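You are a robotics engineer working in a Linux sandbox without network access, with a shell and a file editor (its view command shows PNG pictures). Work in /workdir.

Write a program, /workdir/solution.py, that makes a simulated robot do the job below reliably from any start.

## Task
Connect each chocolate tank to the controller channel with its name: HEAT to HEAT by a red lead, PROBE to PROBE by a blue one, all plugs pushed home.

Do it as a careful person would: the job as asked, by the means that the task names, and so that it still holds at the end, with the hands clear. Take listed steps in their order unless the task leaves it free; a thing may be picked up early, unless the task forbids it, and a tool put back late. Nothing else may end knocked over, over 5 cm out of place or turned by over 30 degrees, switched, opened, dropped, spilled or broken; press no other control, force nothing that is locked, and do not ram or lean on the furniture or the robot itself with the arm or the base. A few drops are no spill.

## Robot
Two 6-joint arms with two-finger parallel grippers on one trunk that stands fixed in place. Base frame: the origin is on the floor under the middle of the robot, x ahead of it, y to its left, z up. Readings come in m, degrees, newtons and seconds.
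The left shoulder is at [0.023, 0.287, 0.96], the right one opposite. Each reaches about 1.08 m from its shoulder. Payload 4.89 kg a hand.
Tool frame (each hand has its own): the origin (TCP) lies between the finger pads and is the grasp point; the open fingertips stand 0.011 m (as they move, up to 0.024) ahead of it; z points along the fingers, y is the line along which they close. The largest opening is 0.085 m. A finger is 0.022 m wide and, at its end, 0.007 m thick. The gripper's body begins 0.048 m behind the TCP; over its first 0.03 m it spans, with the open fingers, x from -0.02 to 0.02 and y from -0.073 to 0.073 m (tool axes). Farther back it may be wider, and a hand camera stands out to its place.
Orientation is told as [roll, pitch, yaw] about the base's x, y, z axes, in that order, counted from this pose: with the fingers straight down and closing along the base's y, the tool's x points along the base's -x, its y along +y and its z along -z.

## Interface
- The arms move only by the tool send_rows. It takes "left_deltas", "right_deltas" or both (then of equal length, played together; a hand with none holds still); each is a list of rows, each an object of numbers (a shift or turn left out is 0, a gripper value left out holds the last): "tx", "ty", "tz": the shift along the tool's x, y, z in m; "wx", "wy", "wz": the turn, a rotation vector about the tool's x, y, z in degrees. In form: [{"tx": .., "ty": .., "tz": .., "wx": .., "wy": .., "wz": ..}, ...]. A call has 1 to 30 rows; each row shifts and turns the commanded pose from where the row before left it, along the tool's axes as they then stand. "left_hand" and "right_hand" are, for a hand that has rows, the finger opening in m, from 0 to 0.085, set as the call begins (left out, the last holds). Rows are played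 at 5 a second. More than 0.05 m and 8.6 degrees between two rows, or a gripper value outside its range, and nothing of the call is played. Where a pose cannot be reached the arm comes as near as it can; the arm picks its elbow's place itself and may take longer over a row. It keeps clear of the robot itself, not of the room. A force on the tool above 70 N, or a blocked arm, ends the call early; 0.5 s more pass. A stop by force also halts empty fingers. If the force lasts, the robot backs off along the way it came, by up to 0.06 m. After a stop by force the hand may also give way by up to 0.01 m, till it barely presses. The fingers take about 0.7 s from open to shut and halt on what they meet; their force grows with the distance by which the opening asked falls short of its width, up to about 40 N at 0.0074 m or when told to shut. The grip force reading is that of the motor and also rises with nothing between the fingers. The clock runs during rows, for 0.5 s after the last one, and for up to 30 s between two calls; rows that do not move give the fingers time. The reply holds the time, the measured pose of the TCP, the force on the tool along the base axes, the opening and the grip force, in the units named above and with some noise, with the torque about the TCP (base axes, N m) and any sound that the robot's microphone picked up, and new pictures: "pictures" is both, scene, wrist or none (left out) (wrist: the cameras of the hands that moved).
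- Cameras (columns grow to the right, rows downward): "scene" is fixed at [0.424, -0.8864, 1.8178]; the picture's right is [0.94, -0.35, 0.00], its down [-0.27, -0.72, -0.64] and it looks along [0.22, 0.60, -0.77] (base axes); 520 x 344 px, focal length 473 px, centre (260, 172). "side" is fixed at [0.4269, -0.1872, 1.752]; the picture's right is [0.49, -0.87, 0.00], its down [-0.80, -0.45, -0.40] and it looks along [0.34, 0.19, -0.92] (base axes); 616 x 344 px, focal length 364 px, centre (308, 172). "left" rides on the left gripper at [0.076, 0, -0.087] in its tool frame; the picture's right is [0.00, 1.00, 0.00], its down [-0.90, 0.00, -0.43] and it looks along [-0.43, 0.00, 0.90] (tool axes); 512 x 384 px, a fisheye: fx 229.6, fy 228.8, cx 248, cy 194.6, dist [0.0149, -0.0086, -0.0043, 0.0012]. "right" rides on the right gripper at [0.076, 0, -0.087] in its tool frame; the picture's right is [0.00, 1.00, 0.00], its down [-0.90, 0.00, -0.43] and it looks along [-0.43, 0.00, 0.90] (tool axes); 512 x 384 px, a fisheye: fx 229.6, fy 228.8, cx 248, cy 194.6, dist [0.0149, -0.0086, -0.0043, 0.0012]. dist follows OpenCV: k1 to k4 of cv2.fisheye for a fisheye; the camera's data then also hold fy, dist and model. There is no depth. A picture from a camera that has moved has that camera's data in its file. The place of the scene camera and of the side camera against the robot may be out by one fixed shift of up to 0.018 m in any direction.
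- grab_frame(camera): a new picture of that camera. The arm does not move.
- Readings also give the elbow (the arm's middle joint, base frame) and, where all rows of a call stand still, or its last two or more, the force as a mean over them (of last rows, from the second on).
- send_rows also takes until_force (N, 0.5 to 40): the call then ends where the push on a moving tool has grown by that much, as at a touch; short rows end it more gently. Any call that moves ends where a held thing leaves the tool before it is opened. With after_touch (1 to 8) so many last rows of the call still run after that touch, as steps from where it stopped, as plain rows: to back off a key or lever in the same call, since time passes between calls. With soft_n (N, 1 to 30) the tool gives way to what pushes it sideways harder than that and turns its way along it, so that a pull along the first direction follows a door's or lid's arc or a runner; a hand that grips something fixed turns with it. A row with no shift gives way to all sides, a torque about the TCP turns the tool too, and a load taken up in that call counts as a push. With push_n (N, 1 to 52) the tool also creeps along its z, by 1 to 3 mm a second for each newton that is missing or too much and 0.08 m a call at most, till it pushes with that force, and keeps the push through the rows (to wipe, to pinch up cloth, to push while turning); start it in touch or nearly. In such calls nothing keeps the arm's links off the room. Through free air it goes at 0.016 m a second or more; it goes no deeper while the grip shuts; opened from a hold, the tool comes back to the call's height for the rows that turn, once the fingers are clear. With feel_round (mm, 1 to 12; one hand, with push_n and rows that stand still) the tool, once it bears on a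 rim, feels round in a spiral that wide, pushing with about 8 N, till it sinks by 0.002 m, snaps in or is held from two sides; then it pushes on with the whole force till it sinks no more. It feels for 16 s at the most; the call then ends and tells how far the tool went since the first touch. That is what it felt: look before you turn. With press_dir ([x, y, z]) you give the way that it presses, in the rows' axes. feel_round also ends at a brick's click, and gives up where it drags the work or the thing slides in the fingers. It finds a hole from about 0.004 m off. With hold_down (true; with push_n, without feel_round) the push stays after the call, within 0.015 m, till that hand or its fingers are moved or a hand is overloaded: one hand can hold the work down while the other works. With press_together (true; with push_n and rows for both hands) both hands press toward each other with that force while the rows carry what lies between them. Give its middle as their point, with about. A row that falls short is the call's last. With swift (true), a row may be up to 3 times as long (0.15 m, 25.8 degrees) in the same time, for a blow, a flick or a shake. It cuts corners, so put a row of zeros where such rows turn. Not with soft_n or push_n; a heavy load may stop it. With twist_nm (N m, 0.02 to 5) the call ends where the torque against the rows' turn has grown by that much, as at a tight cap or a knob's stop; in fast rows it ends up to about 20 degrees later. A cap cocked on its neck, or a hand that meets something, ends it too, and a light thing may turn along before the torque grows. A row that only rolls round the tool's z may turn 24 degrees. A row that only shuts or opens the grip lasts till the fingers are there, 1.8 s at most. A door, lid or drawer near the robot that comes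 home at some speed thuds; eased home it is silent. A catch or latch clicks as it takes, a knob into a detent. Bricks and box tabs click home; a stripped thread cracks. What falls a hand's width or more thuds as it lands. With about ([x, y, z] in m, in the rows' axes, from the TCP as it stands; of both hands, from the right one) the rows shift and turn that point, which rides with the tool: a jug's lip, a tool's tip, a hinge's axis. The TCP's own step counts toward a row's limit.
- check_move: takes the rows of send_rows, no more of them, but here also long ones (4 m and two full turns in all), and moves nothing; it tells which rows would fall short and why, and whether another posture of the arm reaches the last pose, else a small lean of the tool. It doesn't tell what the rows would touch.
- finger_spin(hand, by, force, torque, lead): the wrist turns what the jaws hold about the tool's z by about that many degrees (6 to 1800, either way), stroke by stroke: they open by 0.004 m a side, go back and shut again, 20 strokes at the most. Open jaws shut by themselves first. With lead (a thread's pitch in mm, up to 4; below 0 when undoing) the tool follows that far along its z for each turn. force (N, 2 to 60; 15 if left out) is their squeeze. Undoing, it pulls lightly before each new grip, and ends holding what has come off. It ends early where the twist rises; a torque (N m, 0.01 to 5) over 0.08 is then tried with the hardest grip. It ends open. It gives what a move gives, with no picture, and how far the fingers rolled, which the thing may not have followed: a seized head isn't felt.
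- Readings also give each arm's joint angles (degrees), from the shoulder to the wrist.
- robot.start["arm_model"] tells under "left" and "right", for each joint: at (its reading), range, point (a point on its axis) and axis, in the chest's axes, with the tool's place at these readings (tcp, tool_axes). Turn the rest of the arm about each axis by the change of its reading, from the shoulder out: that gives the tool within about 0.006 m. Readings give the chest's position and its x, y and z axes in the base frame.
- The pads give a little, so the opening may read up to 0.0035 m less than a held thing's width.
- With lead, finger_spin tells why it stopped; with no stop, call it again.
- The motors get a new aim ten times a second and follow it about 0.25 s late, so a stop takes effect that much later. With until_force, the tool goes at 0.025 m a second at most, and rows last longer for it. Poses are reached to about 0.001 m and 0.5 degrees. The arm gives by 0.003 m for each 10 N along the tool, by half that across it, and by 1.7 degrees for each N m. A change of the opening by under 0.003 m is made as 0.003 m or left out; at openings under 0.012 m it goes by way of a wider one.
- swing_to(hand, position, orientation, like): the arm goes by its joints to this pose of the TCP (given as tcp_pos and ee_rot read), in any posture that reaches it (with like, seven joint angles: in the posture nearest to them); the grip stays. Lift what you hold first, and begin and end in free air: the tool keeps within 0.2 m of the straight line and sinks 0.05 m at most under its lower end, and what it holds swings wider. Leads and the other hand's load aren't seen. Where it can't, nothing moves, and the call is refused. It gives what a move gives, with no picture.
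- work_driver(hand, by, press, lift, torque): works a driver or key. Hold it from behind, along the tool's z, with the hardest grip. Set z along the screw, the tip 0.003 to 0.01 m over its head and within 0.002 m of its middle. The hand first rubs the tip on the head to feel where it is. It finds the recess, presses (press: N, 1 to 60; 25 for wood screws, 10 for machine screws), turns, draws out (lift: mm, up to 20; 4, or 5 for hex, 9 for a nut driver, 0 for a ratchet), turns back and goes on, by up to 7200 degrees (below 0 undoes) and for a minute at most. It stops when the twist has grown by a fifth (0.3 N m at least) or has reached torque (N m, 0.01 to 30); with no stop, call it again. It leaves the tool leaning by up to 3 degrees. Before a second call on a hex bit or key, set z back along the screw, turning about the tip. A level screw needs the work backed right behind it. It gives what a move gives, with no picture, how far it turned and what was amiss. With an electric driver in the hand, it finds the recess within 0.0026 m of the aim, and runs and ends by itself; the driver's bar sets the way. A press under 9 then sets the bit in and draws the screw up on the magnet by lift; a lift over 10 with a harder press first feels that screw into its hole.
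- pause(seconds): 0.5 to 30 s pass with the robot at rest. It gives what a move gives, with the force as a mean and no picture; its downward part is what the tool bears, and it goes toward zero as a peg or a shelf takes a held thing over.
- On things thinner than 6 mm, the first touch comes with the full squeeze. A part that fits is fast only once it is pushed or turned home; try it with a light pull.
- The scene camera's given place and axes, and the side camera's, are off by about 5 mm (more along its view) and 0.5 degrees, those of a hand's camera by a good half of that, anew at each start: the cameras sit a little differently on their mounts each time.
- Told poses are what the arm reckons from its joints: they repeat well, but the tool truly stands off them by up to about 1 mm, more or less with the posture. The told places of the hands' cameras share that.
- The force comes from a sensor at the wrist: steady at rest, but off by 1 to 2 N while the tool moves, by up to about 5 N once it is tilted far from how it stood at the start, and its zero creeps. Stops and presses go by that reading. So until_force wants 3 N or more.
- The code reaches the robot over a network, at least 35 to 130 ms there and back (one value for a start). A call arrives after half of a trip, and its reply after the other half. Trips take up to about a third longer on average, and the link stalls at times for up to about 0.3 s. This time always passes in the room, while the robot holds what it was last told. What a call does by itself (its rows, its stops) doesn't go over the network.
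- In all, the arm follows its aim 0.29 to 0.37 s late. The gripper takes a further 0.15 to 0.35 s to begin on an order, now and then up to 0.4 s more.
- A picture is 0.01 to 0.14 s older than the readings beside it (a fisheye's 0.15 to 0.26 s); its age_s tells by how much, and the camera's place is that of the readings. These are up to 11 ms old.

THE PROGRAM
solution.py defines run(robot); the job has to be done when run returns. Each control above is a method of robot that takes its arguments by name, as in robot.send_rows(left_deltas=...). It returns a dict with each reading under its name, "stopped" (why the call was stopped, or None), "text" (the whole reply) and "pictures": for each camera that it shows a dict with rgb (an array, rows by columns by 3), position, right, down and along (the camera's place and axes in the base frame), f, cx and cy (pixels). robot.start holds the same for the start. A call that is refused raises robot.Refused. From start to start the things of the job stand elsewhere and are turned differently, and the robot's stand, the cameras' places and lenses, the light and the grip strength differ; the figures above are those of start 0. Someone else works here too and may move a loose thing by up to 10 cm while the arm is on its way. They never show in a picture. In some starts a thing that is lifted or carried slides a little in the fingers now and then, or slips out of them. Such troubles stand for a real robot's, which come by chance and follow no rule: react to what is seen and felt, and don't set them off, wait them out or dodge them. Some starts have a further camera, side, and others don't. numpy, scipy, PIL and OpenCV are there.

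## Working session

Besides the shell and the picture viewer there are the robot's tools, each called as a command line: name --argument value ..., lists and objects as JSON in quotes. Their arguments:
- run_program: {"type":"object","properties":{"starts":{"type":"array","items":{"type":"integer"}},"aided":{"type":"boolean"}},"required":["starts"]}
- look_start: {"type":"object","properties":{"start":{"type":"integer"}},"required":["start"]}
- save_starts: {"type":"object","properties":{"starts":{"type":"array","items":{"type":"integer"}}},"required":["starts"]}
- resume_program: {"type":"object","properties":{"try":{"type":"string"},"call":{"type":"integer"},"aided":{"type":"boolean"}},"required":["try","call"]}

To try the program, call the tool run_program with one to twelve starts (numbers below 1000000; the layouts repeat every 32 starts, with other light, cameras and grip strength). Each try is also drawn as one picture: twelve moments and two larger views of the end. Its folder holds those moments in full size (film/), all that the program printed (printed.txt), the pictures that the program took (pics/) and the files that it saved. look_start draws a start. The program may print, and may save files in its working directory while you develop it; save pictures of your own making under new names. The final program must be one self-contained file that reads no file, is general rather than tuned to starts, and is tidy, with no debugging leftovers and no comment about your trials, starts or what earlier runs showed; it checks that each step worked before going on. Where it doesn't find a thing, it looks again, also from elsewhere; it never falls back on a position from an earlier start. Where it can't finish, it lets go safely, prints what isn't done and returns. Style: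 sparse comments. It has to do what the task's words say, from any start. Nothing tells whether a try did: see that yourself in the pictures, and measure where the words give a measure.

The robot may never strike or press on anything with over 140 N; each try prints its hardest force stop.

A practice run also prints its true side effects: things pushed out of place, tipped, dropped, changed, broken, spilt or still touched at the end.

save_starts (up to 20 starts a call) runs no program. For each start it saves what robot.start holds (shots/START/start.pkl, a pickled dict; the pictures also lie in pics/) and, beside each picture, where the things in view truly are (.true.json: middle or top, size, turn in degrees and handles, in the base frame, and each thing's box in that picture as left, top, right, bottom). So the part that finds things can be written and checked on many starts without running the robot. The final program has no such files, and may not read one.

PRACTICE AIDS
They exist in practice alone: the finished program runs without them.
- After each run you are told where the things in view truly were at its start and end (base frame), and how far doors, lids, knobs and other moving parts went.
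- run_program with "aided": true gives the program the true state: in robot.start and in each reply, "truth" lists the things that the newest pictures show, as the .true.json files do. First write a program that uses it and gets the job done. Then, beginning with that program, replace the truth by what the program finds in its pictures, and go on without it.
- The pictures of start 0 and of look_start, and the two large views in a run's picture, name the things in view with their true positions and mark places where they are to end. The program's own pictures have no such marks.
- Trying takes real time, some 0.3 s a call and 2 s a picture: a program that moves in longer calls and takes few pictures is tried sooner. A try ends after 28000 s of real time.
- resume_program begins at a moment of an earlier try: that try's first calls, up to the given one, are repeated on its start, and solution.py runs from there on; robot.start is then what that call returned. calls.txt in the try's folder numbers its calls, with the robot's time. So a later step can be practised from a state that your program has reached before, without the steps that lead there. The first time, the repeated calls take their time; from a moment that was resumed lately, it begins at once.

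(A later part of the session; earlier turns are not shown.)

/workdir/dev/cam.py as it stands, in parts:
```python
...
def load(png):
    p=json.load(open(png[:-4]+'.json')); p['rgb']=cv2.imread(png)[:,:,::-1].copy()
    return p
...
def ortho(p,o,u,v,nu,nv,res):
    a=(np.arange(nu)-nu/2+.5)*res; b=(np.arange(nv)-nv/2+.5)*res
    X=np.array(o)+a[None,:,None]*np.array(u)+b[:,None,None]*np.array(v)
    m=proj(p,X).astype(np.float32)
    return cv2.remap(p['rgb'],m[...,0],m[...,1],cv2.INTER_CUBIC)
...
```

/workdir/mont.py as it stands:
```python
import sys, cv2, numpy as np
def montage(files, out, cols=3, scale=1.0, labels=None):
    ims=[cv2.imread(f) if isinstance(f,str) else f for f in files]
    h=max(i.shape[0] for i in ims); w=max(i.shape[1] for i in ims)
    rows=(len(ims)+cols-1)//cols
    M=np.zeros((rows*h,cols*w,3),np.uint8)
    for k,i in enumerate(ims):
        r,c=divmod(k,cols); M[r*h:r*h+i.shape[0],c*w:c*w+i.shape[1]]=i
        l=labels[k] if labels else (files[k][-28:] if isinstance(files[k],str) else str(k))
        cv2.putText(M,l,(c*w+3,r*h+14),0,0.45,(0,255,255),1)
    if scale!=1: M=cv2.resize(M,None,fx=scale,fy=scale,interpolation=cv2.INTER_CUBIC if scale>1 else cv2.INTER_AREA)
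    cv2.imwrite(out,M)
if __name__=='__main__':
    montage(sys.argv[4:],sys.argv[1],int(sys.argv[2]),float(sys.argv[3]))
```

run_program --starts '[0]' --aided true

```text
start 0: the program ran to its end; ended at 262 s after 249 calls; force stops 0; side effects: none; picture: runs/005_start0/film.png
truly, at the start (base frame, m): red lead middle [0.715, 0.225, 0.743]; red plug middle [0.831, 0.272, 0.747], turned -100.0 degrees; red plug middle [0.81, 0.143, 0.747], turned -100.0 degrees; blue lead middle [0.669, 0.003, 0.743]; blue plug middle [0.758, 0.094, 0.746], turned -75.0 degrees; blue plug middle [0.791, -0.032, 0.746], turned -75.0 degrees; red lead middle [0.672, -0.209, 0.743]; red plug middle [0.781, -0.147, 0.747], turned -92.0 degrees; red plug middle [0.777, -0.277, 0.747], turned -92.0 degrees; blue lead middle [0.637, -0.346, 0.743]; blue plug middle [0.764, -0.331, 0.746], turned -114.0 degrees; blue plug middle [0.711, -0.45, 0.746], turned -114.0 degrees
truly, at the end (base frame, m): red lead middle [0.728, 0.153, 0.751]; red plug middle [0.853, 0.183, 0.776], turned -91.0 degrees; red plug middle [0.809, 0.141, 0.747], turned -63.0 degrees; blue lead middle [0.719, 0.06, 0.751]; blue plug middle [0.854, 0.113, 0.776], turned -91.0 degrees; blue plug middle [0.793, -0.031, 0.746], turned -97.0 degrees; red lead middle [0.672, -0.209, 0.743]; red plug middle [0.781, -0.147, 0.747], turned -92.0 degrees; red plug middle [0.777, -0.277, 0.747], turned -92.0 degrees; blue lead middle [0.637, -0.346, 0.743]; blue plug middle [0.764, -0.331, 0.746], turned -114.0 degrees; blue plug middle [0.711, -0.45, 0.746], turned -114.0 degrees; dark chocolate tank middle [1.043, 0.145, 0.803], turned -91.0 degrees; tempering controller middle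 [1.055, -0.1, 0.795], turned -90.0 degrees
03, -0.2, -0.02] stopped in row 6 ( []
off (0, -3) [[-0.1, 0.3, -0.3], [-0.2, 0.3, -0.3], [0.7, -0.7, 0.7], [-0.2, 0.3, -0.3], [-0.1, 0.3, 0.7]]
    [-8.4  0.1 -2.3] [-0.8  0.7 -0.9] [-0.1, -0.12, -0.05] stopped in row 6 ( []
[[-0.5, -0.7, -0.4], [1.0, -0.2, 0.5], [-0.1, 0.2, -0.5], [0.1, 0.1, 0.5], [0.1, 0.1, 0.6]]
0 [-11.7   0.4  -0.4] [-0.44, 0.88, -0.53] [0.0, -15.4, -1.0] []
1 [-10.5   0.6  -0.6] [-0.54, 0.6, -0.55] [0.0, -15.4, -1.0] []
2 [-9.5  0.5 -0.6] [-0.66, 0.64, -1.07] [0.0, -15.3, -1.0] []
3 [-9.   0.4 -0.4] [-2.66, 1.45, -2.83] [0.0, -15.2, -0.9] []
4 [-7.5  0.2 -0.6] [-4.17, 0.92, -1.62] [0.0, -15.2, -1.0] []
5 [-6.8  0.5 -0.3] [-5.07, 2.62, -2.36] [0.1, -15.1, -0.9] []
6 [-6.1  0.3 -0.2] [-7.13, 1.43, -1.59] [0.0, -15.0, -1.0] []
7 [-5.2  0.3 -0.4] [-8.06, 1.83, -1.82] [0.0, -14.9, -1.0] []
8 [-4.7  0.3 -0.4] [-10.86, 2.4, -0.16] [0.1, -14.9, -0.9] []
9 [-4.   0.3 -0.5] [-13.41, 3.15, -0.59] [0.1, -14.7, -0.9] []
10 [-3.5  0.4 -0.4] [-14.74, 3.79, 0.53] [0.1, -14.6, -1.2] []
11 [-0.5  0.5 -0.4] [-9.84, 3.28, 0.09] [0.1, -14.8, -1.3] ['heard: snap']
12 [ 0.6  0.5 -0.3] [-10.46, 3.24, -1.18] [0.1, -14.7, -1.3] []
13 [ 0.7  0.5 -0.2] [-13.77, 3.6, -0.75] [0.1, -14.5, -1.2] []
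14 [ 0.8  0.4 -0.2] [-17.39, 4.66, -0.41] [0.1, -14.4, -1.2] []
15 [ 0.8  0.4 -0.2] [-22.19, 4.17, 1.16] [0.0, -14.3, -1.1] []
16 [ 0.9  0.4 -0.1] [-25.31, 5.22, 0.33] [0.0, -14.1, -1.1] []
17 [ 1.   0.4 -0. ] [-29.98, 4.86, 2.5] [0.0, -14.1, -1.1] []
18 [ 1.   0.4 -0. ] [-33.23, 5.67, 2.99] [0.0, -13.9, -1.1] []
[('red ', [0.853, 0.183, 0.777], -91.0, 88), ('blue', [0.854, 0.113, 0.776], -91.0, 91), ('dark', [1.043, 0.145, 0.803], -91.0, 0)]
back 0 [ 1.   0.4 -0. ] [-30.68, 4.84, 2.42] []
back 1 [ 1.   0.4 -0.1] [-26.13, 5.31, 1.84] []
back 2 [ 1.   0.4 -0.2] [-22.49, 4.37, 1.49] []
back 3 [ 1.   0.4 -0.2] [-18.36, 3.07, -0.54] []
back 4 [ 0.9  0.4 -0.3] [-14.1, 3.79, -1.03] []
back 5 [ 0.9  0.4 -0.4] [-10.93, 2.78, -1.49] []
back 6 [ 0.8  0.4 -0.5] [-5.06, 2.84, -2.65] []
back 7 [ 0.7  0.5 -0.5] [-1.62, 1.47, -3.67] []
back 8 [ 0.7  0.5 -0.6] [2.62, 1.66, -4.73] []
back 9 [ 0.6  0.5 -0.7] [6.06, 0.76, -5.19] []
[ 0.9  0.5 -0.3] [-2.   0.9 -1.6] stopped in row 7 (left hand): the force on the tool changed by as much as was asked; the commanded pose now lies on the row's line, as far along as the tool got []
[ 0.6  0.5 -0.6] [ 5.2  0.7 -4.4]
[('red ', [0.853, 0.183, 0.776], -91.0, 90), ('blue', [0.854, 0.113, 0.776], -91.0, 91), ('dark', [1.043, 0.145, 0.803], -91.0, 0)]
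```

```bash
cd /workdir; cut -c1-200 runs/005_start0/printed.txt
```

```text
[[0.5, 0.2, -0.6], [-0.5, 0.5, 0.3], [0.4, -0.3, 0.1], [0.3, -0.4, 0.1], [-0.5, 0.1, 0.3]]
g [-0.01623753  0.          0.02752005]
off (0, 0) [[-0.3, -0.3, -0.2]]
    [-8.5  0.1 -0.8] [-3.   0.5 -1. ] [0.02, -0.01, 0.01]  []
off (1, 0) [[0.1, -0.3, 0.2]]
    [-10.4   0.1  -1.1] [-6.2  0.7 -1.8] [-0.09, 0.1, -0.03]  []
off (2, 0) [[0.8, -0.5, 0.0], [-0.5, -0.4, -0.1], [-0.1, 0.5, -0.2], [-0.3, -0.3, -0.2]]
    [-14.5   1.6  -0.8] [-1.  -1.1 -1. ] [-0.06, -0.03, -0.09] stopped in row 5 ( []
off (3, 0) [[0.3, -0.5, 0.1], [0.2, -0.6, 0.2], [-0.3, 0.8, -0.1], [0.0, -0.1, -0.3]]
    [-14.9   3.   -0.8] [-1.2 -0.2 -1.5] [0.03, -0.05, -0.02] stopped in row 5 ( []
off (-1, 0) [[0.5, 0.0, 0.1], [-0.7, -0.7, 0.5], [-0.5, 0.2, -0.8], [0.5, 0.1, 0.1], [0.4, 0.1, 0.3]]
    [-10.8   0.3  -0.9] [-1.7  0.6 -1.5] [0.06, -0.11, 0.03] stopped in row 6 ( []
off (-2, 0) [[0.3, 0.2, -0.1]]
    [-13.4  -0.5  -0.8] [-1.   2.9 -1.5] [0.06, -0.03, 0.07] stopped in row 5 ( []
off (-3, 0) [[-0.1, 0.6, -0.3], [0.2, -0.6, -0.4], [-0.2, 0.6, 0.7], [0.3, -0.7, -0.6], [-0.3, 0.7, 0.6]]
    [-15.2  -2.9   0.3] [-1.  0. -1.] [-0.01, -0.04, -0.02] stopped in row 5 ( []
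off (0, 1) [[-0.3, -0.3, -0.6], [-0.3, -0.1, 0.2]]
    [-13.9   0.3  -0.2] [-1.3 -0.5 -2.6] [0.01, -0.06, -0.04] stopped in row 5 ( []
off (0, 2) [[-0.1, 0.2, -0.6], [-0.1, 0.1, 0.7], [0.0, 0.2, -0.3]]
    [-15.3  -0.1   1.6] [-1.  -0.1 -0.8] [0.0, -0.1, -0.02] stopped in row 4 ( []
off (0, 3) [[-0.6, -0.5, 0.1], [0.5, 0.1, 0.2], [-0.4, 0.5, 0.4], [0.5, 0.2, -0.8], [-0.5, -0.4, 0.5]]
    [-15.4  -0.5   3.5] [-1.3  0.3 -0.9] [-0.02, -0.09, -0.03] stopped in row 4 ( []
off (0, -1) [[-0.2, -0.1, 0.0]]
    [-10.4   0.2  -0.7] [-7.3  2.5  0.8] [-0.13, -0.09, -0.02]  []
off (0, -2) [[-1.0, 0.0, -0.2], [0.2, -0.2, -0.6], [0.2, -0.2, 0.5], [0.2, -0.2, 0.4], [0.4, 1.0, -0.7]]
    [-13.8   0.5  -1.8] [-0.5 -0.3 -0.6] [0.06, -0.08, 0.01] stopped in row 5 ( []
off (0, -3) [[-0.2, -0.7, -0.3], [0.3, 0.2, -0.4], [0.3, 0.1, -0.5], [0.2, 0.1, 0.6], [0.0, -0.6, 0.5]]
    [-15.1  -0.1  -2.7] [-0.7  0.3 -0.5] [-0.04, -0.09, -0.03] stopped in row 5 ( []
[[-0.5, 0.4, 0.0], [0.6, -0.1, -0.1], [0.0, -0.7, 0.0], [-0.4, 0.4, 0.0], [0.4, 0.3, -0.1]]
0 [-15.8   0.1  -0.3] [-0.8, 0.36, -1.15] [0.2, -15.2, -0.8] []
1 [-14.7  -0.1  -0.3] [-1.28, 0.12, -1.25] [0.2, -15.2, -0.8] []
2 [-13.8   0.4  -0.6] [-2.93, -0.23, -1.68] [0.1, -15.0, -0.8] []
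3 [-12.5  -0.2  -0.9] [-3.35, 0.87, -3.37] [0.2, -14.8, -0.8] []
4 [-12.1   0.   -0.9] [-3.56, -0.54, -3.16] [0.1, -14.9, -0.9] []
5 [-11.3   0.1  -0.9] [-5.1, 0.05, -2.47] [0.1, -14.8, -0.9] []
6 [-8.6 -0.2 -0.9] [-4.27, 0.42, -3.05] [0.2, -14.9, -0.8] []
7 [-8.1 -0.3 -0.9] [-4.1, 0.15, -3.28] [0.2, -14.8, -0.8] []
8 [-7.4  0.  -0.8] [-6.53, 0.38, -3.04] [0.2, -14.7, -0.8] []
9 [-6.6 -0.2 -0.7] [-9.57, 1.59, -2.47] [0.2, -14.6, -0.8] []
10 [-6.3 -0.2 -0.6] [-10.84, 1.83, -2.25] [0.2, -14.5, -0.8] []
11 [-5.7 -0.2 -0.8] [-12.45, 2.37, -1.53] [0.3, -14.4, -0.7] []
12 [-5.  -0.2 -0.7] [-14.97, 1.72, -0.89] [0.3, -14.3, -0.8] []
13 [-2.2 -0.1 -0.7] [-9.57, 0.89, -2.46] [0.2, -14.6, -0.8] ['heard: snap']
14 [-1.2 -0.2 -0.9] [-10.68, 1.83, -2.15] [0.3, -14.5, -0.8] []
15 [-1.1 -0.3 -0.8] [-14.46, 2.55, -1.44] [0.3, -14.4, -0.8] []
16 [-1.1 -0.2 -0.8] [-18.61, 2.04, -0.87] [0.3, -14.3, -0.8] []
17 [-1.  -0.3 -0.7] [-21.88, 3.15, -0.28] [0.3, -14.1, -0.8] []
18 [-0.9 -0.3 -0.6] [-25.58, 2.56, 0.44] [0.3, -14.0, -0.8] []
19 [-0.8 -0.3 -0.6] [-28.44, 3.41, 1.02] [0.4, -13.9, -0.8] []
20 [-0.1 -0.6 -0.6] [-30.89, 3.23, 1.6] [0.3, -13.7, -0.9] []
[('red ', [0.831, 0.272, 0.747], -100.0, 90), ('blue', [0.854, 0.112, 0.776], -91.0, 89), ('dark', [1.043, 0.145, 0.803], -91.0, 0)]
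back 0 [-0.1 -0.7 -0.7] [-28.43, 3.38, 1.07] []
back 1 [-0.2 -0.6 -0.8] [-25.61, 2.43, 0.42] []
back 2 [-0.3 -0.6 -0.9] [-19.28, 1.96, -0.89] []
back 3 [-0.3 -0.6 -1. ] [-15.77, 0.88, -1.46] []
back 4 [-0.3 -0.5 -1.1] [-12.32, -0.37, -2.01] []
back 5 [-0.4 -0.5 -1.1] [-7.73, -0.04, -4.24] []
back 6 [-0.5 -0.3 -1.2] [-4.65, -1.11, -4.83] []
back 7 [-0.6 -0.3 -1.2] [-1.13, -0.58, -6.07] []
back 8 [-0.6 -0.2 -1.3] [2.01, -1.6, -7.1] []
back 9 [-1.  -0.2 -1.4] [8.09, -2.24, -8.1] []
[-0.2 -0.4 -1. ] [-3.2  0.4 -2.3] stopped in row 7 (left hand): the force on the tool changed by as much as was asked; the commanded pose now lies on the row's line, as far along as the tool got []
[-0.6 -0.3 -1.5] [ 5.8 -2.8 -6.5]
[('red ', [0.831, 0.272, 0.747], -100.0, 90), ('blue', [0.854, 0.112, 0.776], -91.0, 90), ('dark', [1.043, 0.145, 0.803], -91.0, 0)]
[[-0.4, -0.1, -0.7], [-0.4, -0.2, 0.9], [1.1, 0.3, -0.4], [-0.6, 0.1, -0.1], [-0.4, 0.2, 0.0]]
g [-0.01686593  0.          0.02586735]
off (0, 0) [[0.2, -0.7, -0.1], [0.2, 0.4, -0.5], [0.1, 0.5, 0.6], [-0.2, -0.9, -0.8], [-0.1, 0.2, 0.1]]
    [-7.   0.2 -0.7] [-1.2  0.2 -0.2] [-0.08, -0.05, -0.06] stopped in row 6 ( []
off (1, 0) [[-0.2, -0.1, 0.3]]
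    [-8.9  0.8 -0.9] [-0.7 -0.4 -0.5] [-0.07, -0.06, -0.06] stopped in row 5 ( []
off (2, 0) [[-0.5, -0.3, 0.3], [0.5, -0.5, 0.3], [-0.2, 1.0, 0.1], [-0.6, -0.2, -0.0], [0.5, -0.6, -0.0]]
    [-6.7  0.8 -0.7] [-1.5 -1.5  0.3] [-0.08, 0.04, -0.1] stopped in row 6 ( []
off (3, 0) [[-0.0, -0.0, 0.1]]
    [-6.4  1.7 -0.4] [-1.8 -1.7 -0.5] [-0.12, -0.05, -0.13] stopped in row 6 ( []
off (-1, 0) [[-0.6, -0.5, -0.8], [-0.3, 0.3, 0.4], [0.7, 0.3, 0.7], [-0.8, -0.5, -0.8], [0.5, -0.1, 0.2]]
    [-6.5  0.7 -0.7] [-1.2  2.7 -0.5] [0.01, -0.04, 0.04] stopped in row 6 ( []
off (-2, 0) [[0.1, 0.3, 0.5], [-0.1, 0.1, -0.8], [0.1, 0.4, 0.2], [-0.2, -0.8, 0.3], [-0.3, 0.2, 0.1]]
    [-7.6  0.3 -0.6] [-0.9  2.3  0. ] [0.07, -0.07, 0.06] stopped in row 6 ( []
off (-3, 0) [[0.4, 0.1, 0.6], [0.3, -0.0, 0.4], [-1.2, -0.5, -0.8], [0.3, 0.1, 0.4], [0.3, -0.1, 0.3]]
    [-9.  -2.7 -0.3] [-1.1  0.3 -0.2] [-0.06, -0.11, -0.05] stopped in row 5 ( []
off (0, 1) [[-0.3, -0.6, -0.3], [0.5, 0.4, 1.0], [-0.5, -0.3, -0.7], [-0.2, 0.6, 0.2], [0.4, -0.8, 0.4]]
    [-5.4  0.1 -0.1] [ 1.9  0.4 -1.1] [-0.05, -0.13, -0.04] stopped in row 6 ( []
off (0, 2) [[-0.2, -0.1, 0.5], [-0.2, -0.0, 0.5], [0.7, -0.3, -0.5], [-0.5, 0.4, 0.2], [0.6, -0.0, -0.0]]
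    [-8.8  0.5  0.1] [-1.2  0.3 -3.2] [-0.01, 0.05, -0.03] stopped in row 6 ( []
off (0, 3) [[0.3, -0.0, 0.1]]
    [-8.7  0.1 -0. ] [-1.2 -0.5 -5.3] [-0.08, 0.13, -0.08] stopped in row 6 ( []
off (0, -1) [[-0.6, -0.5, 0.6], [-0.3, 0.2, -0.5], [0.5, 0.2, 0.6], [-0.4, 0.1, -0.7], [0.8, 0.2, 0.3]]
    [-9.3  0.3 -0.6] [-0.7  0.4 -0.8] [-0.04, -0.1, -0.05] stopped in row 4 ( []
off (0, -2) [[0.6, -0.0, 0.8], [-0.5, 0.1, -0.3], [0.5, -0.6, -0.3], [-0.2, 0.8, 0.5], [0.4, -0.3, 0.4]]
    [-8.7  0.3 -0.8] [-3.7  1.3  1.1] [-0.03, -0.2, -0.02] stopped in row 6 ( []
off (0, -3) [[-0.1, 0.3, -0.3], [-0.2, 0.3, -0.3], [0.7, -0.7, 0.7], [-0.2, 0.3, -0.3], [-0.1, 0.3, 0.7]]
    [-8.4  0.1 -2.3] [-0.8  0.7 -0.9] [-0.1, -0.12, -0.05] stopped in row 6 ( []
[[-0.5, -0.7, -0.4], [1.0, -0.2, 0.5], [-0.1, 0.2, -0.5], [0.1, 0.1, 0.5], [0.1, 0.1, 0.6]]
0 [-11.7   0.4  -0.4] [-0.44, 0.88, -0.53] [0.0, -15.4, -1.0] []
1 [-10.5   0.6  -0.6] [-0.54, 0.6, -0.55] [0.0, -15.4, -1.0] []
2 [-9.5  0.5 -0.6] [-0.66, 0.64, -1.07] [0.0, -15.3, -1.0] []
3 [-9.   0.4 -0.4] [-2.66, 1.45, -2.83] [0.0, -15.2, -0.9] []
4 [-7.5  0.2 -0.6] [-4.17, 0.92, -1.62] [0.0, -15.2, -1.0] []
5 [-6.8  0.5 -0.3] [-5.07, 2.62, -2.36] [0.1, -15.1, -0.9] []
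6 [-6.1  0.3 -0.2] [-7.13, 1.43, -1.59] [0.0, -15.0, -1.0] []
7 [-5.2  0.3 -0.4] [-8.06, 1.83, -1.82] [0.0, -14.9, -1.0] []
8 [-4.7  0.3 -0.4] [-10.86, 2.4, -0.16] [0.1, -14.9, -0.9] []
9 [-4.   0.3 -0.5] [-13.41, 3.15, -0.59] [0.1, -14.7, -0.9] []
10 [-3.5  0.4 -0.4] [-14.74, 3.79, 0.53] [0.1, -14.6, -1.2] []
11 [-0.5  0.5 -0.4] [-9.84, 3.28, 0.09] [0.1, -14.8, -1.3] ['heard: snap']
12 [ 0.6  0.5 -0.3] [-10.46, 3.24, -1.18] [0.1, -14.7, -1.3] []
13 [ 0.7  0.5 -0.2] [-13.77, 3.6, -0.75] [0.1, -14.5, -1.2] []
14 [ 0.8  0.4 -0.2] [-17.39, 4.66, -0.41] [0.1, -14.4, -1.2] []
15 [ 0.8  0.4 -0.2] [-22.19, 4.17, 1.16] [0.0, -14.3, -1.1] []
16 [ 0.9  0.4 -0.1] [-25.31, 5.22, 0.33] [0.0, -14.1, -1.1] []
17 [ 1.   0.4 -0. ] [-29.98, 4.86, 2.5] [0.0, -14.1, -1.1] []
18 [ 1.   0.4 -0. ] [-33.23, 5.67, 2.99] [0.0, -13.9, -1.1] []
[('red ', [0.853, 0.183, 0.777], -91.0, 88), ('blue', [0.854, 0.113, 0.776], -91.0, 91), ('dark', [1.043, 0.145, 0.803], -91.0, 0)]
back 0 [ 1.   0.4 -0. ] [-30.68, 4.84, 2.42] []
back 1 [ 1.   0.4 -0.1] [-26.13, 5.31, 1.84] []
back 2 [ 1.   0.4 -0.2] [-22.49, 4.37, 1.49] []
back 3 [ 1.   0.4 -0.2] [-18.36, 3.07, -0.54] []
back 4 [ 0.9  0.4 -0.3] [-14.1, 3.79, -1.03] []
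back 5 [ 0.9  0.4 -0.4] [-10.93, 2.78, -1.49] []
back 6 [ 0.8  0.4 -0.5] [-5.06, 2.84, -2.65] []
back 7 [ 0.7  0.5 -0.5] [-1.62, 1.47, -3.67] []
back 8 [ 0.7  0.5 -0.6] [2.62, 1.66, -4.73] []
back 9 [ 0.6  0.5 -0.7] [6.06, 0.76, -5.19] []
[ 0.9  0.5 -0.3] [-2.   0.9 -1.6] stopped in row 7 (left hand): the force on the tool changed by as much as was asked; the commanded pose now lies on the row's line, as far along as the tool got []
[ 0.6  0.5 -0.6] [ 5.2  0.7 -4.4]
[('red ', [0.853, 0.183, 0.776], -91.0, 90), ('blue', [0.854, 0.113, 0.776], -91.0, 91), ('dark', [1.043, 0.145, 0.803], -91.0, 0)]
```

```bash
cd /workdir; python3 - <<'E'
import sys; sys.path.insert(0,'dev')
from cam import *
from mont import montage
ims=[];lab=[]
for s in range(32):
  out=[]
  for c in ['left','right']:
    p=load(f'shots/{s}/pics/000_{c}.png')
    o=ortho(p,(0.70,p['position'][1],0.74),(0,-1,0),(-1,0,0),100,40,0.003).reshape(-1,3)
    m=np.median(o,0); out.append((m.astype(int).tolist(),np.round([m[0]/m[1],m[2]/m[1]],2).tolist()))
    if c=='left': ims.append(p['rgb'][130:350,60:450,::-1]); lab.append(str(s))
  if s%2==0: print(s,out)
montage(ims[:20],'tmp/a.png',4,1.0,lab)
E
```

```text
0 [([173, 156, 120], [1.11, 0.77]), ([167, 152, 117], [1.1, 0.77])]
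2 [([195, 170, 138], [1.15, 0.81]), ([221, 195, 161], [1.13, 0.83])]
4 [([230, 201, 151], [1.14, 0.75]), ([168, 147, 111], [1.14, 0.76])]
6 [([158, 127, 91], [1.24, 0.72]), ([174, 145, 107], [1.2, 0.74])]
8 [([180, 153, 108], [1.18, 0.71]), ([180, 156, 111], [1.15, 0.71])]
10 [([189, 161, 118], [1.17, 0.73]), ([168, 144, 107], [1.17, 0.74])]
12 [([195, 164, 116], [1.19, 0.71]), ([195, 162, 115], [1.2, 0.71])]
14 [([188, 157, 111], [1.2, 0.71]), ([188, 165, 123], [1.14, 0.75])]
16 [([193, 171, 129], [1.13, 0.75]), ([191, 167, 125], [1.14, 0.75])]
18 [([233, 192, 133], [1.21, 0.69]), ([233, 193, 138], [1.21, 0.72])]
20 [([191, 159, 112], [1.2, 0.7]), ([201, 173, 125], [1.16, 0.72])]
22 [([238, 207, 155], [1.15, 0.75]), ([176, 154, 120], [1.14, 0.78])]
24 [([184, 155, 110], [1.19, 0.71]), ([181, 155, 111], [1.17, 0.72])]
26 [([244, 213, 163], [1.15, 0.77]), ([212, 179, 129], [1.18, 0.72])]
28 [([155, 129, 87], [1.2, 0.67]), ([181, 154, 105], [1.18, 0.68])]
30 [([198, 176, 144], [1.12, 0.82]), ([202, 189, 161], [1.07, 0.85])]
```

View /workdir/tmp/a.png

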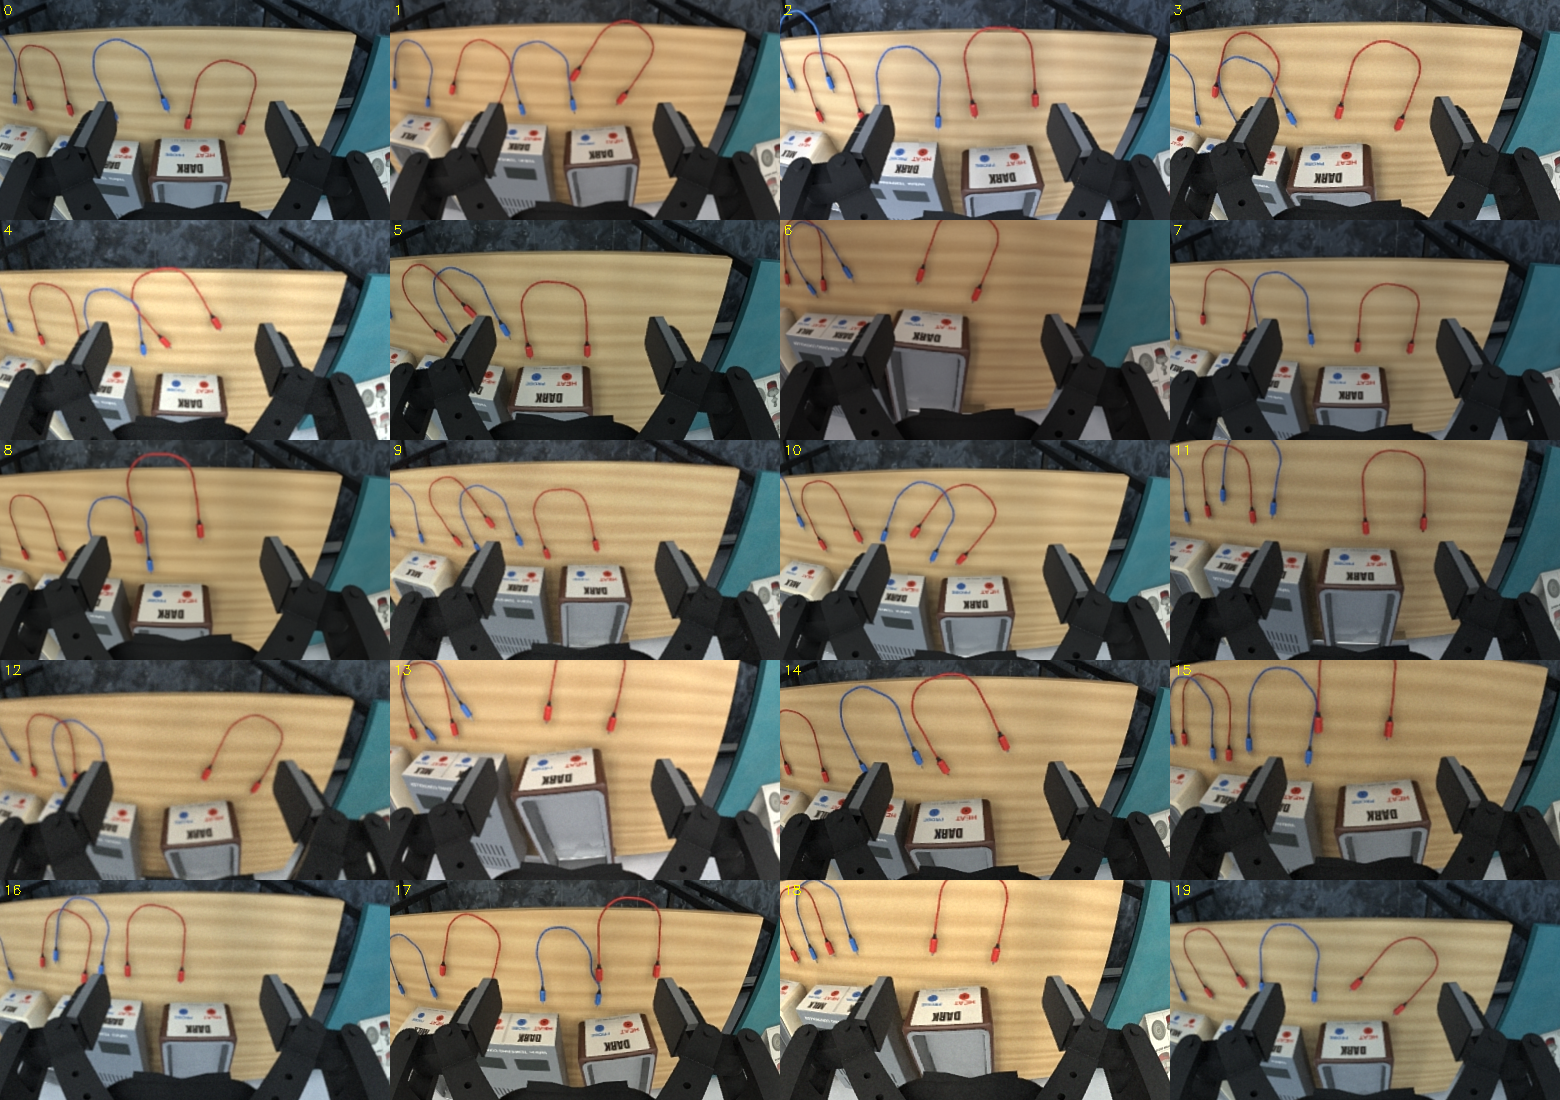

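```bash
cd /workdir; mkdir -p src; cat > src/a_base.py <<'E'
"""Connect each chocolate tank to its controller channel: HEAT by a red lead, PROBE by a blue one."""
import itertools
from dataclasses import dataclass

import cv2
import numpy as np
from scipy import ndimage, optimize
from scipy.spatial.transform import Rotation

UP = np.array([0.0, 0.0, 1.0])
COLOURS = ("red", "blue")

BENCH_GUESS = 0.74
SOCKET_RISE = 0.037
DISC_RADIUS = 0.0115


def heading(yaw, rise=0.0):
    return np.array([np.cos(yaw) * np.cos(rise), np.sin(yaw) * np.cos(rise), np.sin(rise)])


def frame(yaw, rise=0.0):
    """Columns: ahead, left, up."""
    ahead, left = heading(yaw, rise), heading(yaw + np.pi / 2)
    return np.column_stack([ahead, left, np.cross(ahead, left)])


def tool_axes(yaw, lean):
    """Fingers down, their tips swung ahead by lean, closing across the heading yaw."""
    return frame(yaw, lean) @ np.diag([-1.0, 1.0, -1.0])


def wrap(angle):
    return (angle + np.pi) % (2 * np.pi) - np.pi


class View:
    """A picture of a hand's fisheye camera, placed with that hand's mount correction."""

    def __init__(self, picture, hand):
        self.hand = hand
        self.rgb = np.asarray(picture["rgb"], np.float32)
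        self.told_place = np.array(picture["position"], float)
        self.told_axes = np.array([picture["right"], picture["down"], picture["along"]], float)
        self.focal = np.array([picture["f"], picture.get("fy", picture["f"])], float)
        self.centre = np.array([picture["cx"], picture["cy"]], float)
        self.dist = np.array(picture.get("dist", np.zeros(4)), float)
        self.tool_place, self.tool_axes, self.opening = hand.place, hand.axes, hand.opening

    def pose(self, mount=None):
        mount = self.hand.mount if mount is None else mount
        return (self.told_place + mount[:3] @ self.told_axes,
                cv2.Rodrigues(mount[3:])[0] @ self.told_axes)

    def stretch(self, angle):
        square = angle * angle
        k1, k2, k3, k4 = self.dist
        return 1 + square * (k1 + square * (k2 + square * (k3 + square * k4)))

    def project(self, points, mount=None):
        place, axes = self.pose(mount)
        local = (np.asarray(points) - place) @ axes.T
        across = np.hypot(local[..., 0], local[..., 1]) + 1e-12
        angle = np.arctan2(across, local[..., 2])
        return self.centre + self.focal * local[..., :2] * (angle * self.stretch(angle) / across)[..., None]

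    def ray(self, pixels):
        flat = (np.asarray(pixels, float) - self.centre) / self.focal
        bent = np.hypot(flat[..., 0], flat[..., 1]) + 1e-12
        angle = bent
        for _ in range(6):
            angle = bent / self.stretch(angle)
        local = np.concatenate([flat * (np.sin(angle) / bent)[..., None], np.cos(angle)[..., None]], -1)
        return local @ self.pose()[1]

    def on_plane(self, pixels, point, normal):
        place, rays = self.pose()[0], self.ray(pixels)
        return place + rays * ((point - place) @ normal / (rays @ normal))[..., None]

    def sample(self, points):
        pixels = self.project(points).astype(np.float32)
        grid = pixels.reshape(-1, pixels.shape[-2], 2)
        bands = [cv2.remap(self.rgb, grid[i:i + 30000], None, cv2.INTER_LINEAR) for i in range(0, len(grid), 30000)]
        return np.concatenate(bands).reshape(*pixels.shape[:-1], 3) * self.hand.balance


def tint(rgb, colour):
    """About 1 on that colour's plastic or print, 0 on wood or white."""
    red, green, blue = rgb[..., 0], rgb[..., 1], rgb[..., 2]
    if colour == "red":
        return ((red - green) / (red + green + 12) - 0.06) / 0.46
    return ((blue - red) / (blue + red + 12)) / 0.5


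def greyness(rgb):
    """About 1 on the white labels, 0 on coloured or black things."""
    high, low = rgb.max(-1), rgb.min(-1)
    return np.clip((0.30 - (high - low) / (high + 1)) / 0.12, 0, 1) * np.clip((low - 45) / 20, 0, 1)
E
cat > src/b_hand.py <<'E'


class Hand:
    def __init__(self, robot, side):
        self.robot, self.side = robot, side
        self.sign = 1 if side == "left" else -1
        self.mount = np.zeros(6)
        self.balance = np.ones(3, np.float32)
        self.read(robot.start)
        self.resync()

    def read(self, reply):
        self.place = np.array(reply[self.side + "_tcp_pos"], float)
        turn = Rotation.from_euler("xyz", reply[self.side + "_ee_rot"], degrees=True)
        self.axes = turn.as_matrix() @ np.diag([-1.0, 1.0, -1.0])
        self.force = np.array(reply.get(self.side + "_mean force", reply[self.side + "_force"]), float)
        self.opening = reply[self.side + "_gripper_width"]

    def resync(self):
        self.aim, self.aim_axes = self.place.copy(), self.axes.copy()

    def rows(self, waypoints, step):
        rows, place, axes = [], self.aim, self.aim_axes
        for next_place, next_axes in waypoints:
            shift, turn = next_place - place, Rotation.from_matrix(axes.T @ next_axes).as_rotvec()
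            count = int(max(1, np.ceil(np.linalg.norm(shift) / step), np.ceil(np.linalg.norm(turn) / 0.13)))
            for i in range(count):
                now = axes @ Rotation.from_rotvec(turn * i / count).as_matrix()
                values = np.concatenate([shift @ now, np.degrees(turn)]) / count
                rows.append(dict(zip(("tx", "ty", "tz", "wx", "wy", "wz"), values.tolist())))
            place, axes = next_place, next_axes
        return rows

    def send(self, rows, opening=None, **options):
        options[self.side + "_deltas"] = rows
        if opening is not None:
            options[self.side + "_hand"] = float(opening)
        reply = self.robot.send_rows(**options)
        self.read(reply)
        return reply

    def follow(self, waypoints, step=0.035, rest=0, **options):
        """Goes through the poses; the reply of the last call tells if it was stopped."""
        rows = self.rows(waypoints, step) + [{}] * rest
        for first in range(0, len(rows), 30):
            reply = self.send(rows[first:first + 30], **options)
            if reply["stopped"]:
                self.resync()
                return reply
        self.aim, self.aim_axes = waypoints[-1]
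        return reply

    def move(self, place, axes=None, **options):
        return self.follow([(np.array(place, float), self.aim_axes if axes is None else axes)], **options)

    def look(self):
        reply = self.robot.grab_frame(camera=self.side)
        return View(reply["pictures"][self.side], self)
E
cat > src/c_sock.py <<'E'


def spot_discs(view, height, span=((0.6, 1.05), (-0.75, 0.75))):
    """Rough places of socket discs at that height: (colour, place, score)."""
    xs, ys = (np.arange(low, high, 0.003) for low, high in span)
    grid = np.stack([*np.meshgrid(xs, ys, indexing="ij"), np.full((len(xs), len(ys)), height)], -1)

    def ring(radius, angles):
        return np.array([view.sample(grid + radius * np.array([0, np.cos(a), np.sin(a)]))
                         for a in np.radians(angles)])

    inner, outer = ring(0.0072, range(0, 360, 45)), ring(0.0175, range(-190, 11, 25))
    white = np.sort(greyness(outer), 0)[:5].mean(0)
    found = []
    for colour in COLOURS:
        inside = np.sort(tint(inner, colour), 0)[:5].mean(0) - tint(outer, colour).mean(0)
        score = cv2.GaussianBlur(inside * white, (0, 0), 0.8)
        peaks = (score == ndimage.maximum_filter(score, 13)) & (score > 0.25)
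        found += [(colour, grid[i, j], score[i, j]) for i, j in zip(*np.nonzero(peaks))]
    return found


def fit_disc(view, colour, guess, yaw):
    """Centre of the disc near guess, on the panel's plane through guess; None if not plainly seen."""
    angles = np.linspace(0, 2 * np.pi, 60, endpoint=False)
    spokes = np.column_stack([np.cos(angles), np.sin(angles)])
    radii = np.arange(0.006, 0.0175, 0.00025)
    plane, middle = frame(yaw)[:, 1:].T, np.zeros(2)
    for _ in range(4):
        rgb = view.sample(guess + (middle + spokes[:, None] * radii[:, None]) @ plane)
        level, white = tint(rgb, colour), greyness(rgb)
        rim = []
        for spoke, profile, grey in zip(spokes, level, white):
            peak = int(np.argmax(profile[:18]))
            clear = np.nonzero((profile < 0.3 * profile[peak]) & (np.arange(len(radii)) > peak))[0]
            if profile[peak] < 0.45 or not len(clear) or grey[clear[0]:clear[0] + 8].max() < 0.6:
                continue
            half = (profile[peak] + profile[clear[0]:clear[0] + 10].min()) / 2
            i = peak + int(np.argmax(profile[peak:] < half))
            rim.append(middle + spoke * np.interp(half, profile[[i, i - 1]], radii[[i, i - 1]]))
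        if len(rim) < 30:
            return None
        rim = np.array(rim) * 1000
        fit = optimize.least_squares(
            lambda c: np.append(np.hypot(*(rim - c[:2]).T) - c[2], 0.3 * (c[2] - DISC_RADIUS * 1000)),
            [*(middle * 1000), DISC_RADIUS * 1000], loss="cauchy", f_scale=0.25)
        shift, middle = np.linalg.norm(fit.x[:2] / 1000 - middle), fit.x[:2] / 1000
        if shift < 0.0002:
            break
    if np.sum(np.abs(fit.fun) < 0.6) < 36 or abs(fit.x[2] / 1000 / DISC_RADIUS - 1) > 0.2:
        return None
    return guess + middle @ plane
E
cat > dev/e4.py <<'E'

import pickle
LOG=[]
def keep(h,tag):
    r=h.robot.grab_frame(camera=h.side); v=View(r['pictures'][h.side],h)
    LOG.append(dict(tag=tag,side=h.side,pic=r['pictures'][h.side],place=h.place,axes=h.axes,opening=h.opening))
    pickle.dump(LOG,open('views.pkl','wb')); return v
def run(robot):
    H=[Hand(robot,'left'),Hand(robot,'right')]
    for h in H: h.move([0.6,h.sign*0.40-0.05,1.03])
    for h in H:
        h.move([0.68,h.sign*0.14-0.05,0.96],tool_axes(0,np.radians(30)))
        v=keep(h,'far')
        D=sorted(spot_discs(v,0.777),key=lambda d:-h.sign*d[1][1])
        print([(c,np.round(p,3).tolist(),round(float(s),2)) for c,p,s in D])
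        T=np.mean([d[1] for d in D[:4]],0)
        for yaw,lean in [(0,40),(-30,30),(-25,0),(0,15),(25,0),(30,30)]:
            R=tool_axes(np.radians(yaw),np.radians(lean))
            along=R@np.array([-0.43,0,0.9]); cam=T-0.235*along+[0,0,0.0]
            p=cam-R@np.array([0.076,0,-0.087]); p[2]=max(p[2],0.82)
            r=h.move(p,R); print(np.round(p,3),r['stopped'],np.round((h.place-p)*1e3,1))
            keep(h,'cal')
        h.move([0.72,T[1],0.96],tool_axes(0,0)); keep(h,'over')
        h.move([0.68,T[1],0.86],tool_axes(0,0)); keep(h,'fingers')
        h.move([0.68,T[1],0.86],tool_axes(0,0),opening=0.028,rest=4); keep(h,'fingers')
        h.move([0.6,h.sign*0.40-0.05,1.03],tool_axes(0,0))
E
cat src/a_base.py src/b_hand.py src/c_sock.py dev/e4.py > solution.py
python3 - <<'E'
import pickle,time
exec(open('solution.py').read())
class Rb: pass
for s in range(0,32,3):
    rb=Rb(); rb.start=pickle.load(open(f'shots/{s}/start.pkl','rb'))
    for side in ['left','right']:
        h=Hand(rb,side); v=View(rb.start['pictures'][side],h); t=time.time()
        D=sorted(spot_discs(v,0.777),key=lambda d:-d[1][1])
        print(s,side,' '.join(f"{c[0]}({p[0]:.3f},{p[1]:.3f}){sc:.2f}" for c,p,sc in D),round(time.time()-t,2))
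E
```

```text
0 left r(0.864,0.183)0.56 b(0.864,0.114)0.51 r(0.876,-0.009)0.53 r(0.864,-0.321)0.29 0.31
0 right r(0.876,0.189)0.37 b(0.888,-0.066)0.48 r(0.888,-0.132)0.55 b(0.888,-0.189)0.50 r(0.873,-0.327)0.56 b(0.876,-0.399)0.49 0.27
3 left r(0.864,0.216)0.64 b(0.870,0.147)0.54 b(0.879,-0.138)0.27 r(0.867,-0.243)0.40 b(0.867,-0.315)0.31 0.27
3 right r(0.861,0.207)0.37 b(0.867,0.138)0.43 b(0.873,-0.141)0.51 r(0.861,-0.246)0.64 b(0.855,-0.315)0.54 0.26
6 left r(0.864,0.246)0.41 b(0.858,0.177)0.35 0.27
6 right b(0.873,-0.138)0.40 r(0.864,-0.276)0.50 b(0.870,-0.345)0.44 0.26
9 left r(0.873,0.240)0.44 b(0.870,0.171)0.38 r(0.879,0.039)0.41 b(0.879,-0.015)0.34 r(0.861,-0.267)0.28 0.27
9 right b(0.879,-0.024)0.25 r(0.879,-0.087)0.33 b(0.879,-0.141)0.33 r(0.861,-0.276)0.41 b(0.858,-0.345)0.35 0.26
12 left r(0.858,0.258)0.38 b(0.870,0.189)0.35 r(0.870,0.036)0.37 0.27
12 right b(0.873,0.183)0.31 r(0.858,-0.087)0.36 b(0.855,-0.141)0.41 r(0.876,-0.285)0.44 b(0.876,-0.354)0.39 0.26
15 left r(0.855,0.249)0.51 b(0.861,0.180)0.49 r(0.855,0.045)0.52 b(0.849,-0.129)0.39 0.26
15 right r(0.855,-0.078)0.26 b(0.855,-0.132)0.27 r(0.852,-0.276)0.35 b(0.852,-0.348)0.34 0.26
18 left r(0.861,0.234)0.47 b(0.867,0.168)0.44 r(0.867,-0.078)0.30 b(0.870,-0.135)0.26 0.26
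18 right b(0.879,-0.144)0.30 r(0.876,-0.273)0.30 b(0.870,-0.345)0.31 0.25
21 left r(0.864,0.225)0.47 b(0.867,0.156)0.39 r(0.852,0.036)0.44 r(0.867,-0.276)0.29 0.26
21 right r(0.852,0.027)0.28 b(0.849,-0.027)0.30 r(0.867,-0.282)0.48 b(0.867,-0.351)0.43 0.26
24 left r(0.852,0.237)0.31 b(0.855,0.168)0.29 b(0.855,-0.024)0.26 0.26
24 right b(0.855,0.168)0.27 r(0.855,0.033)0.35 b(0.861,-0.144)0.43 r(0.873,-0.288)0.47 b(0.876,-0.360)0.44 0.26
27 left r(0.861,0.246)0.52 b(0.855,0.177)0.46 b(0.864,-0.147)0.37 r(0.861,-0.264)0.31 b(0.855,-0.333)0.27 0.25
27 right b(0.864,-0.150)0.28 r(0.861,-0.270)0.32 b(0.858,-0.339)0.34 0.26
30 left r(0.867,0.264)0.55 b(0.870,0.195)0.48 r(0.858,-0.042)0.42 b(0.858,-0.099)0.31 0.26
30 right r(0.852,-0.039)0.28 b(0.849,-0.096)0.25 r(0.852,-0.234)0.43 b(0.852,-0.303)0.38 0.26
```

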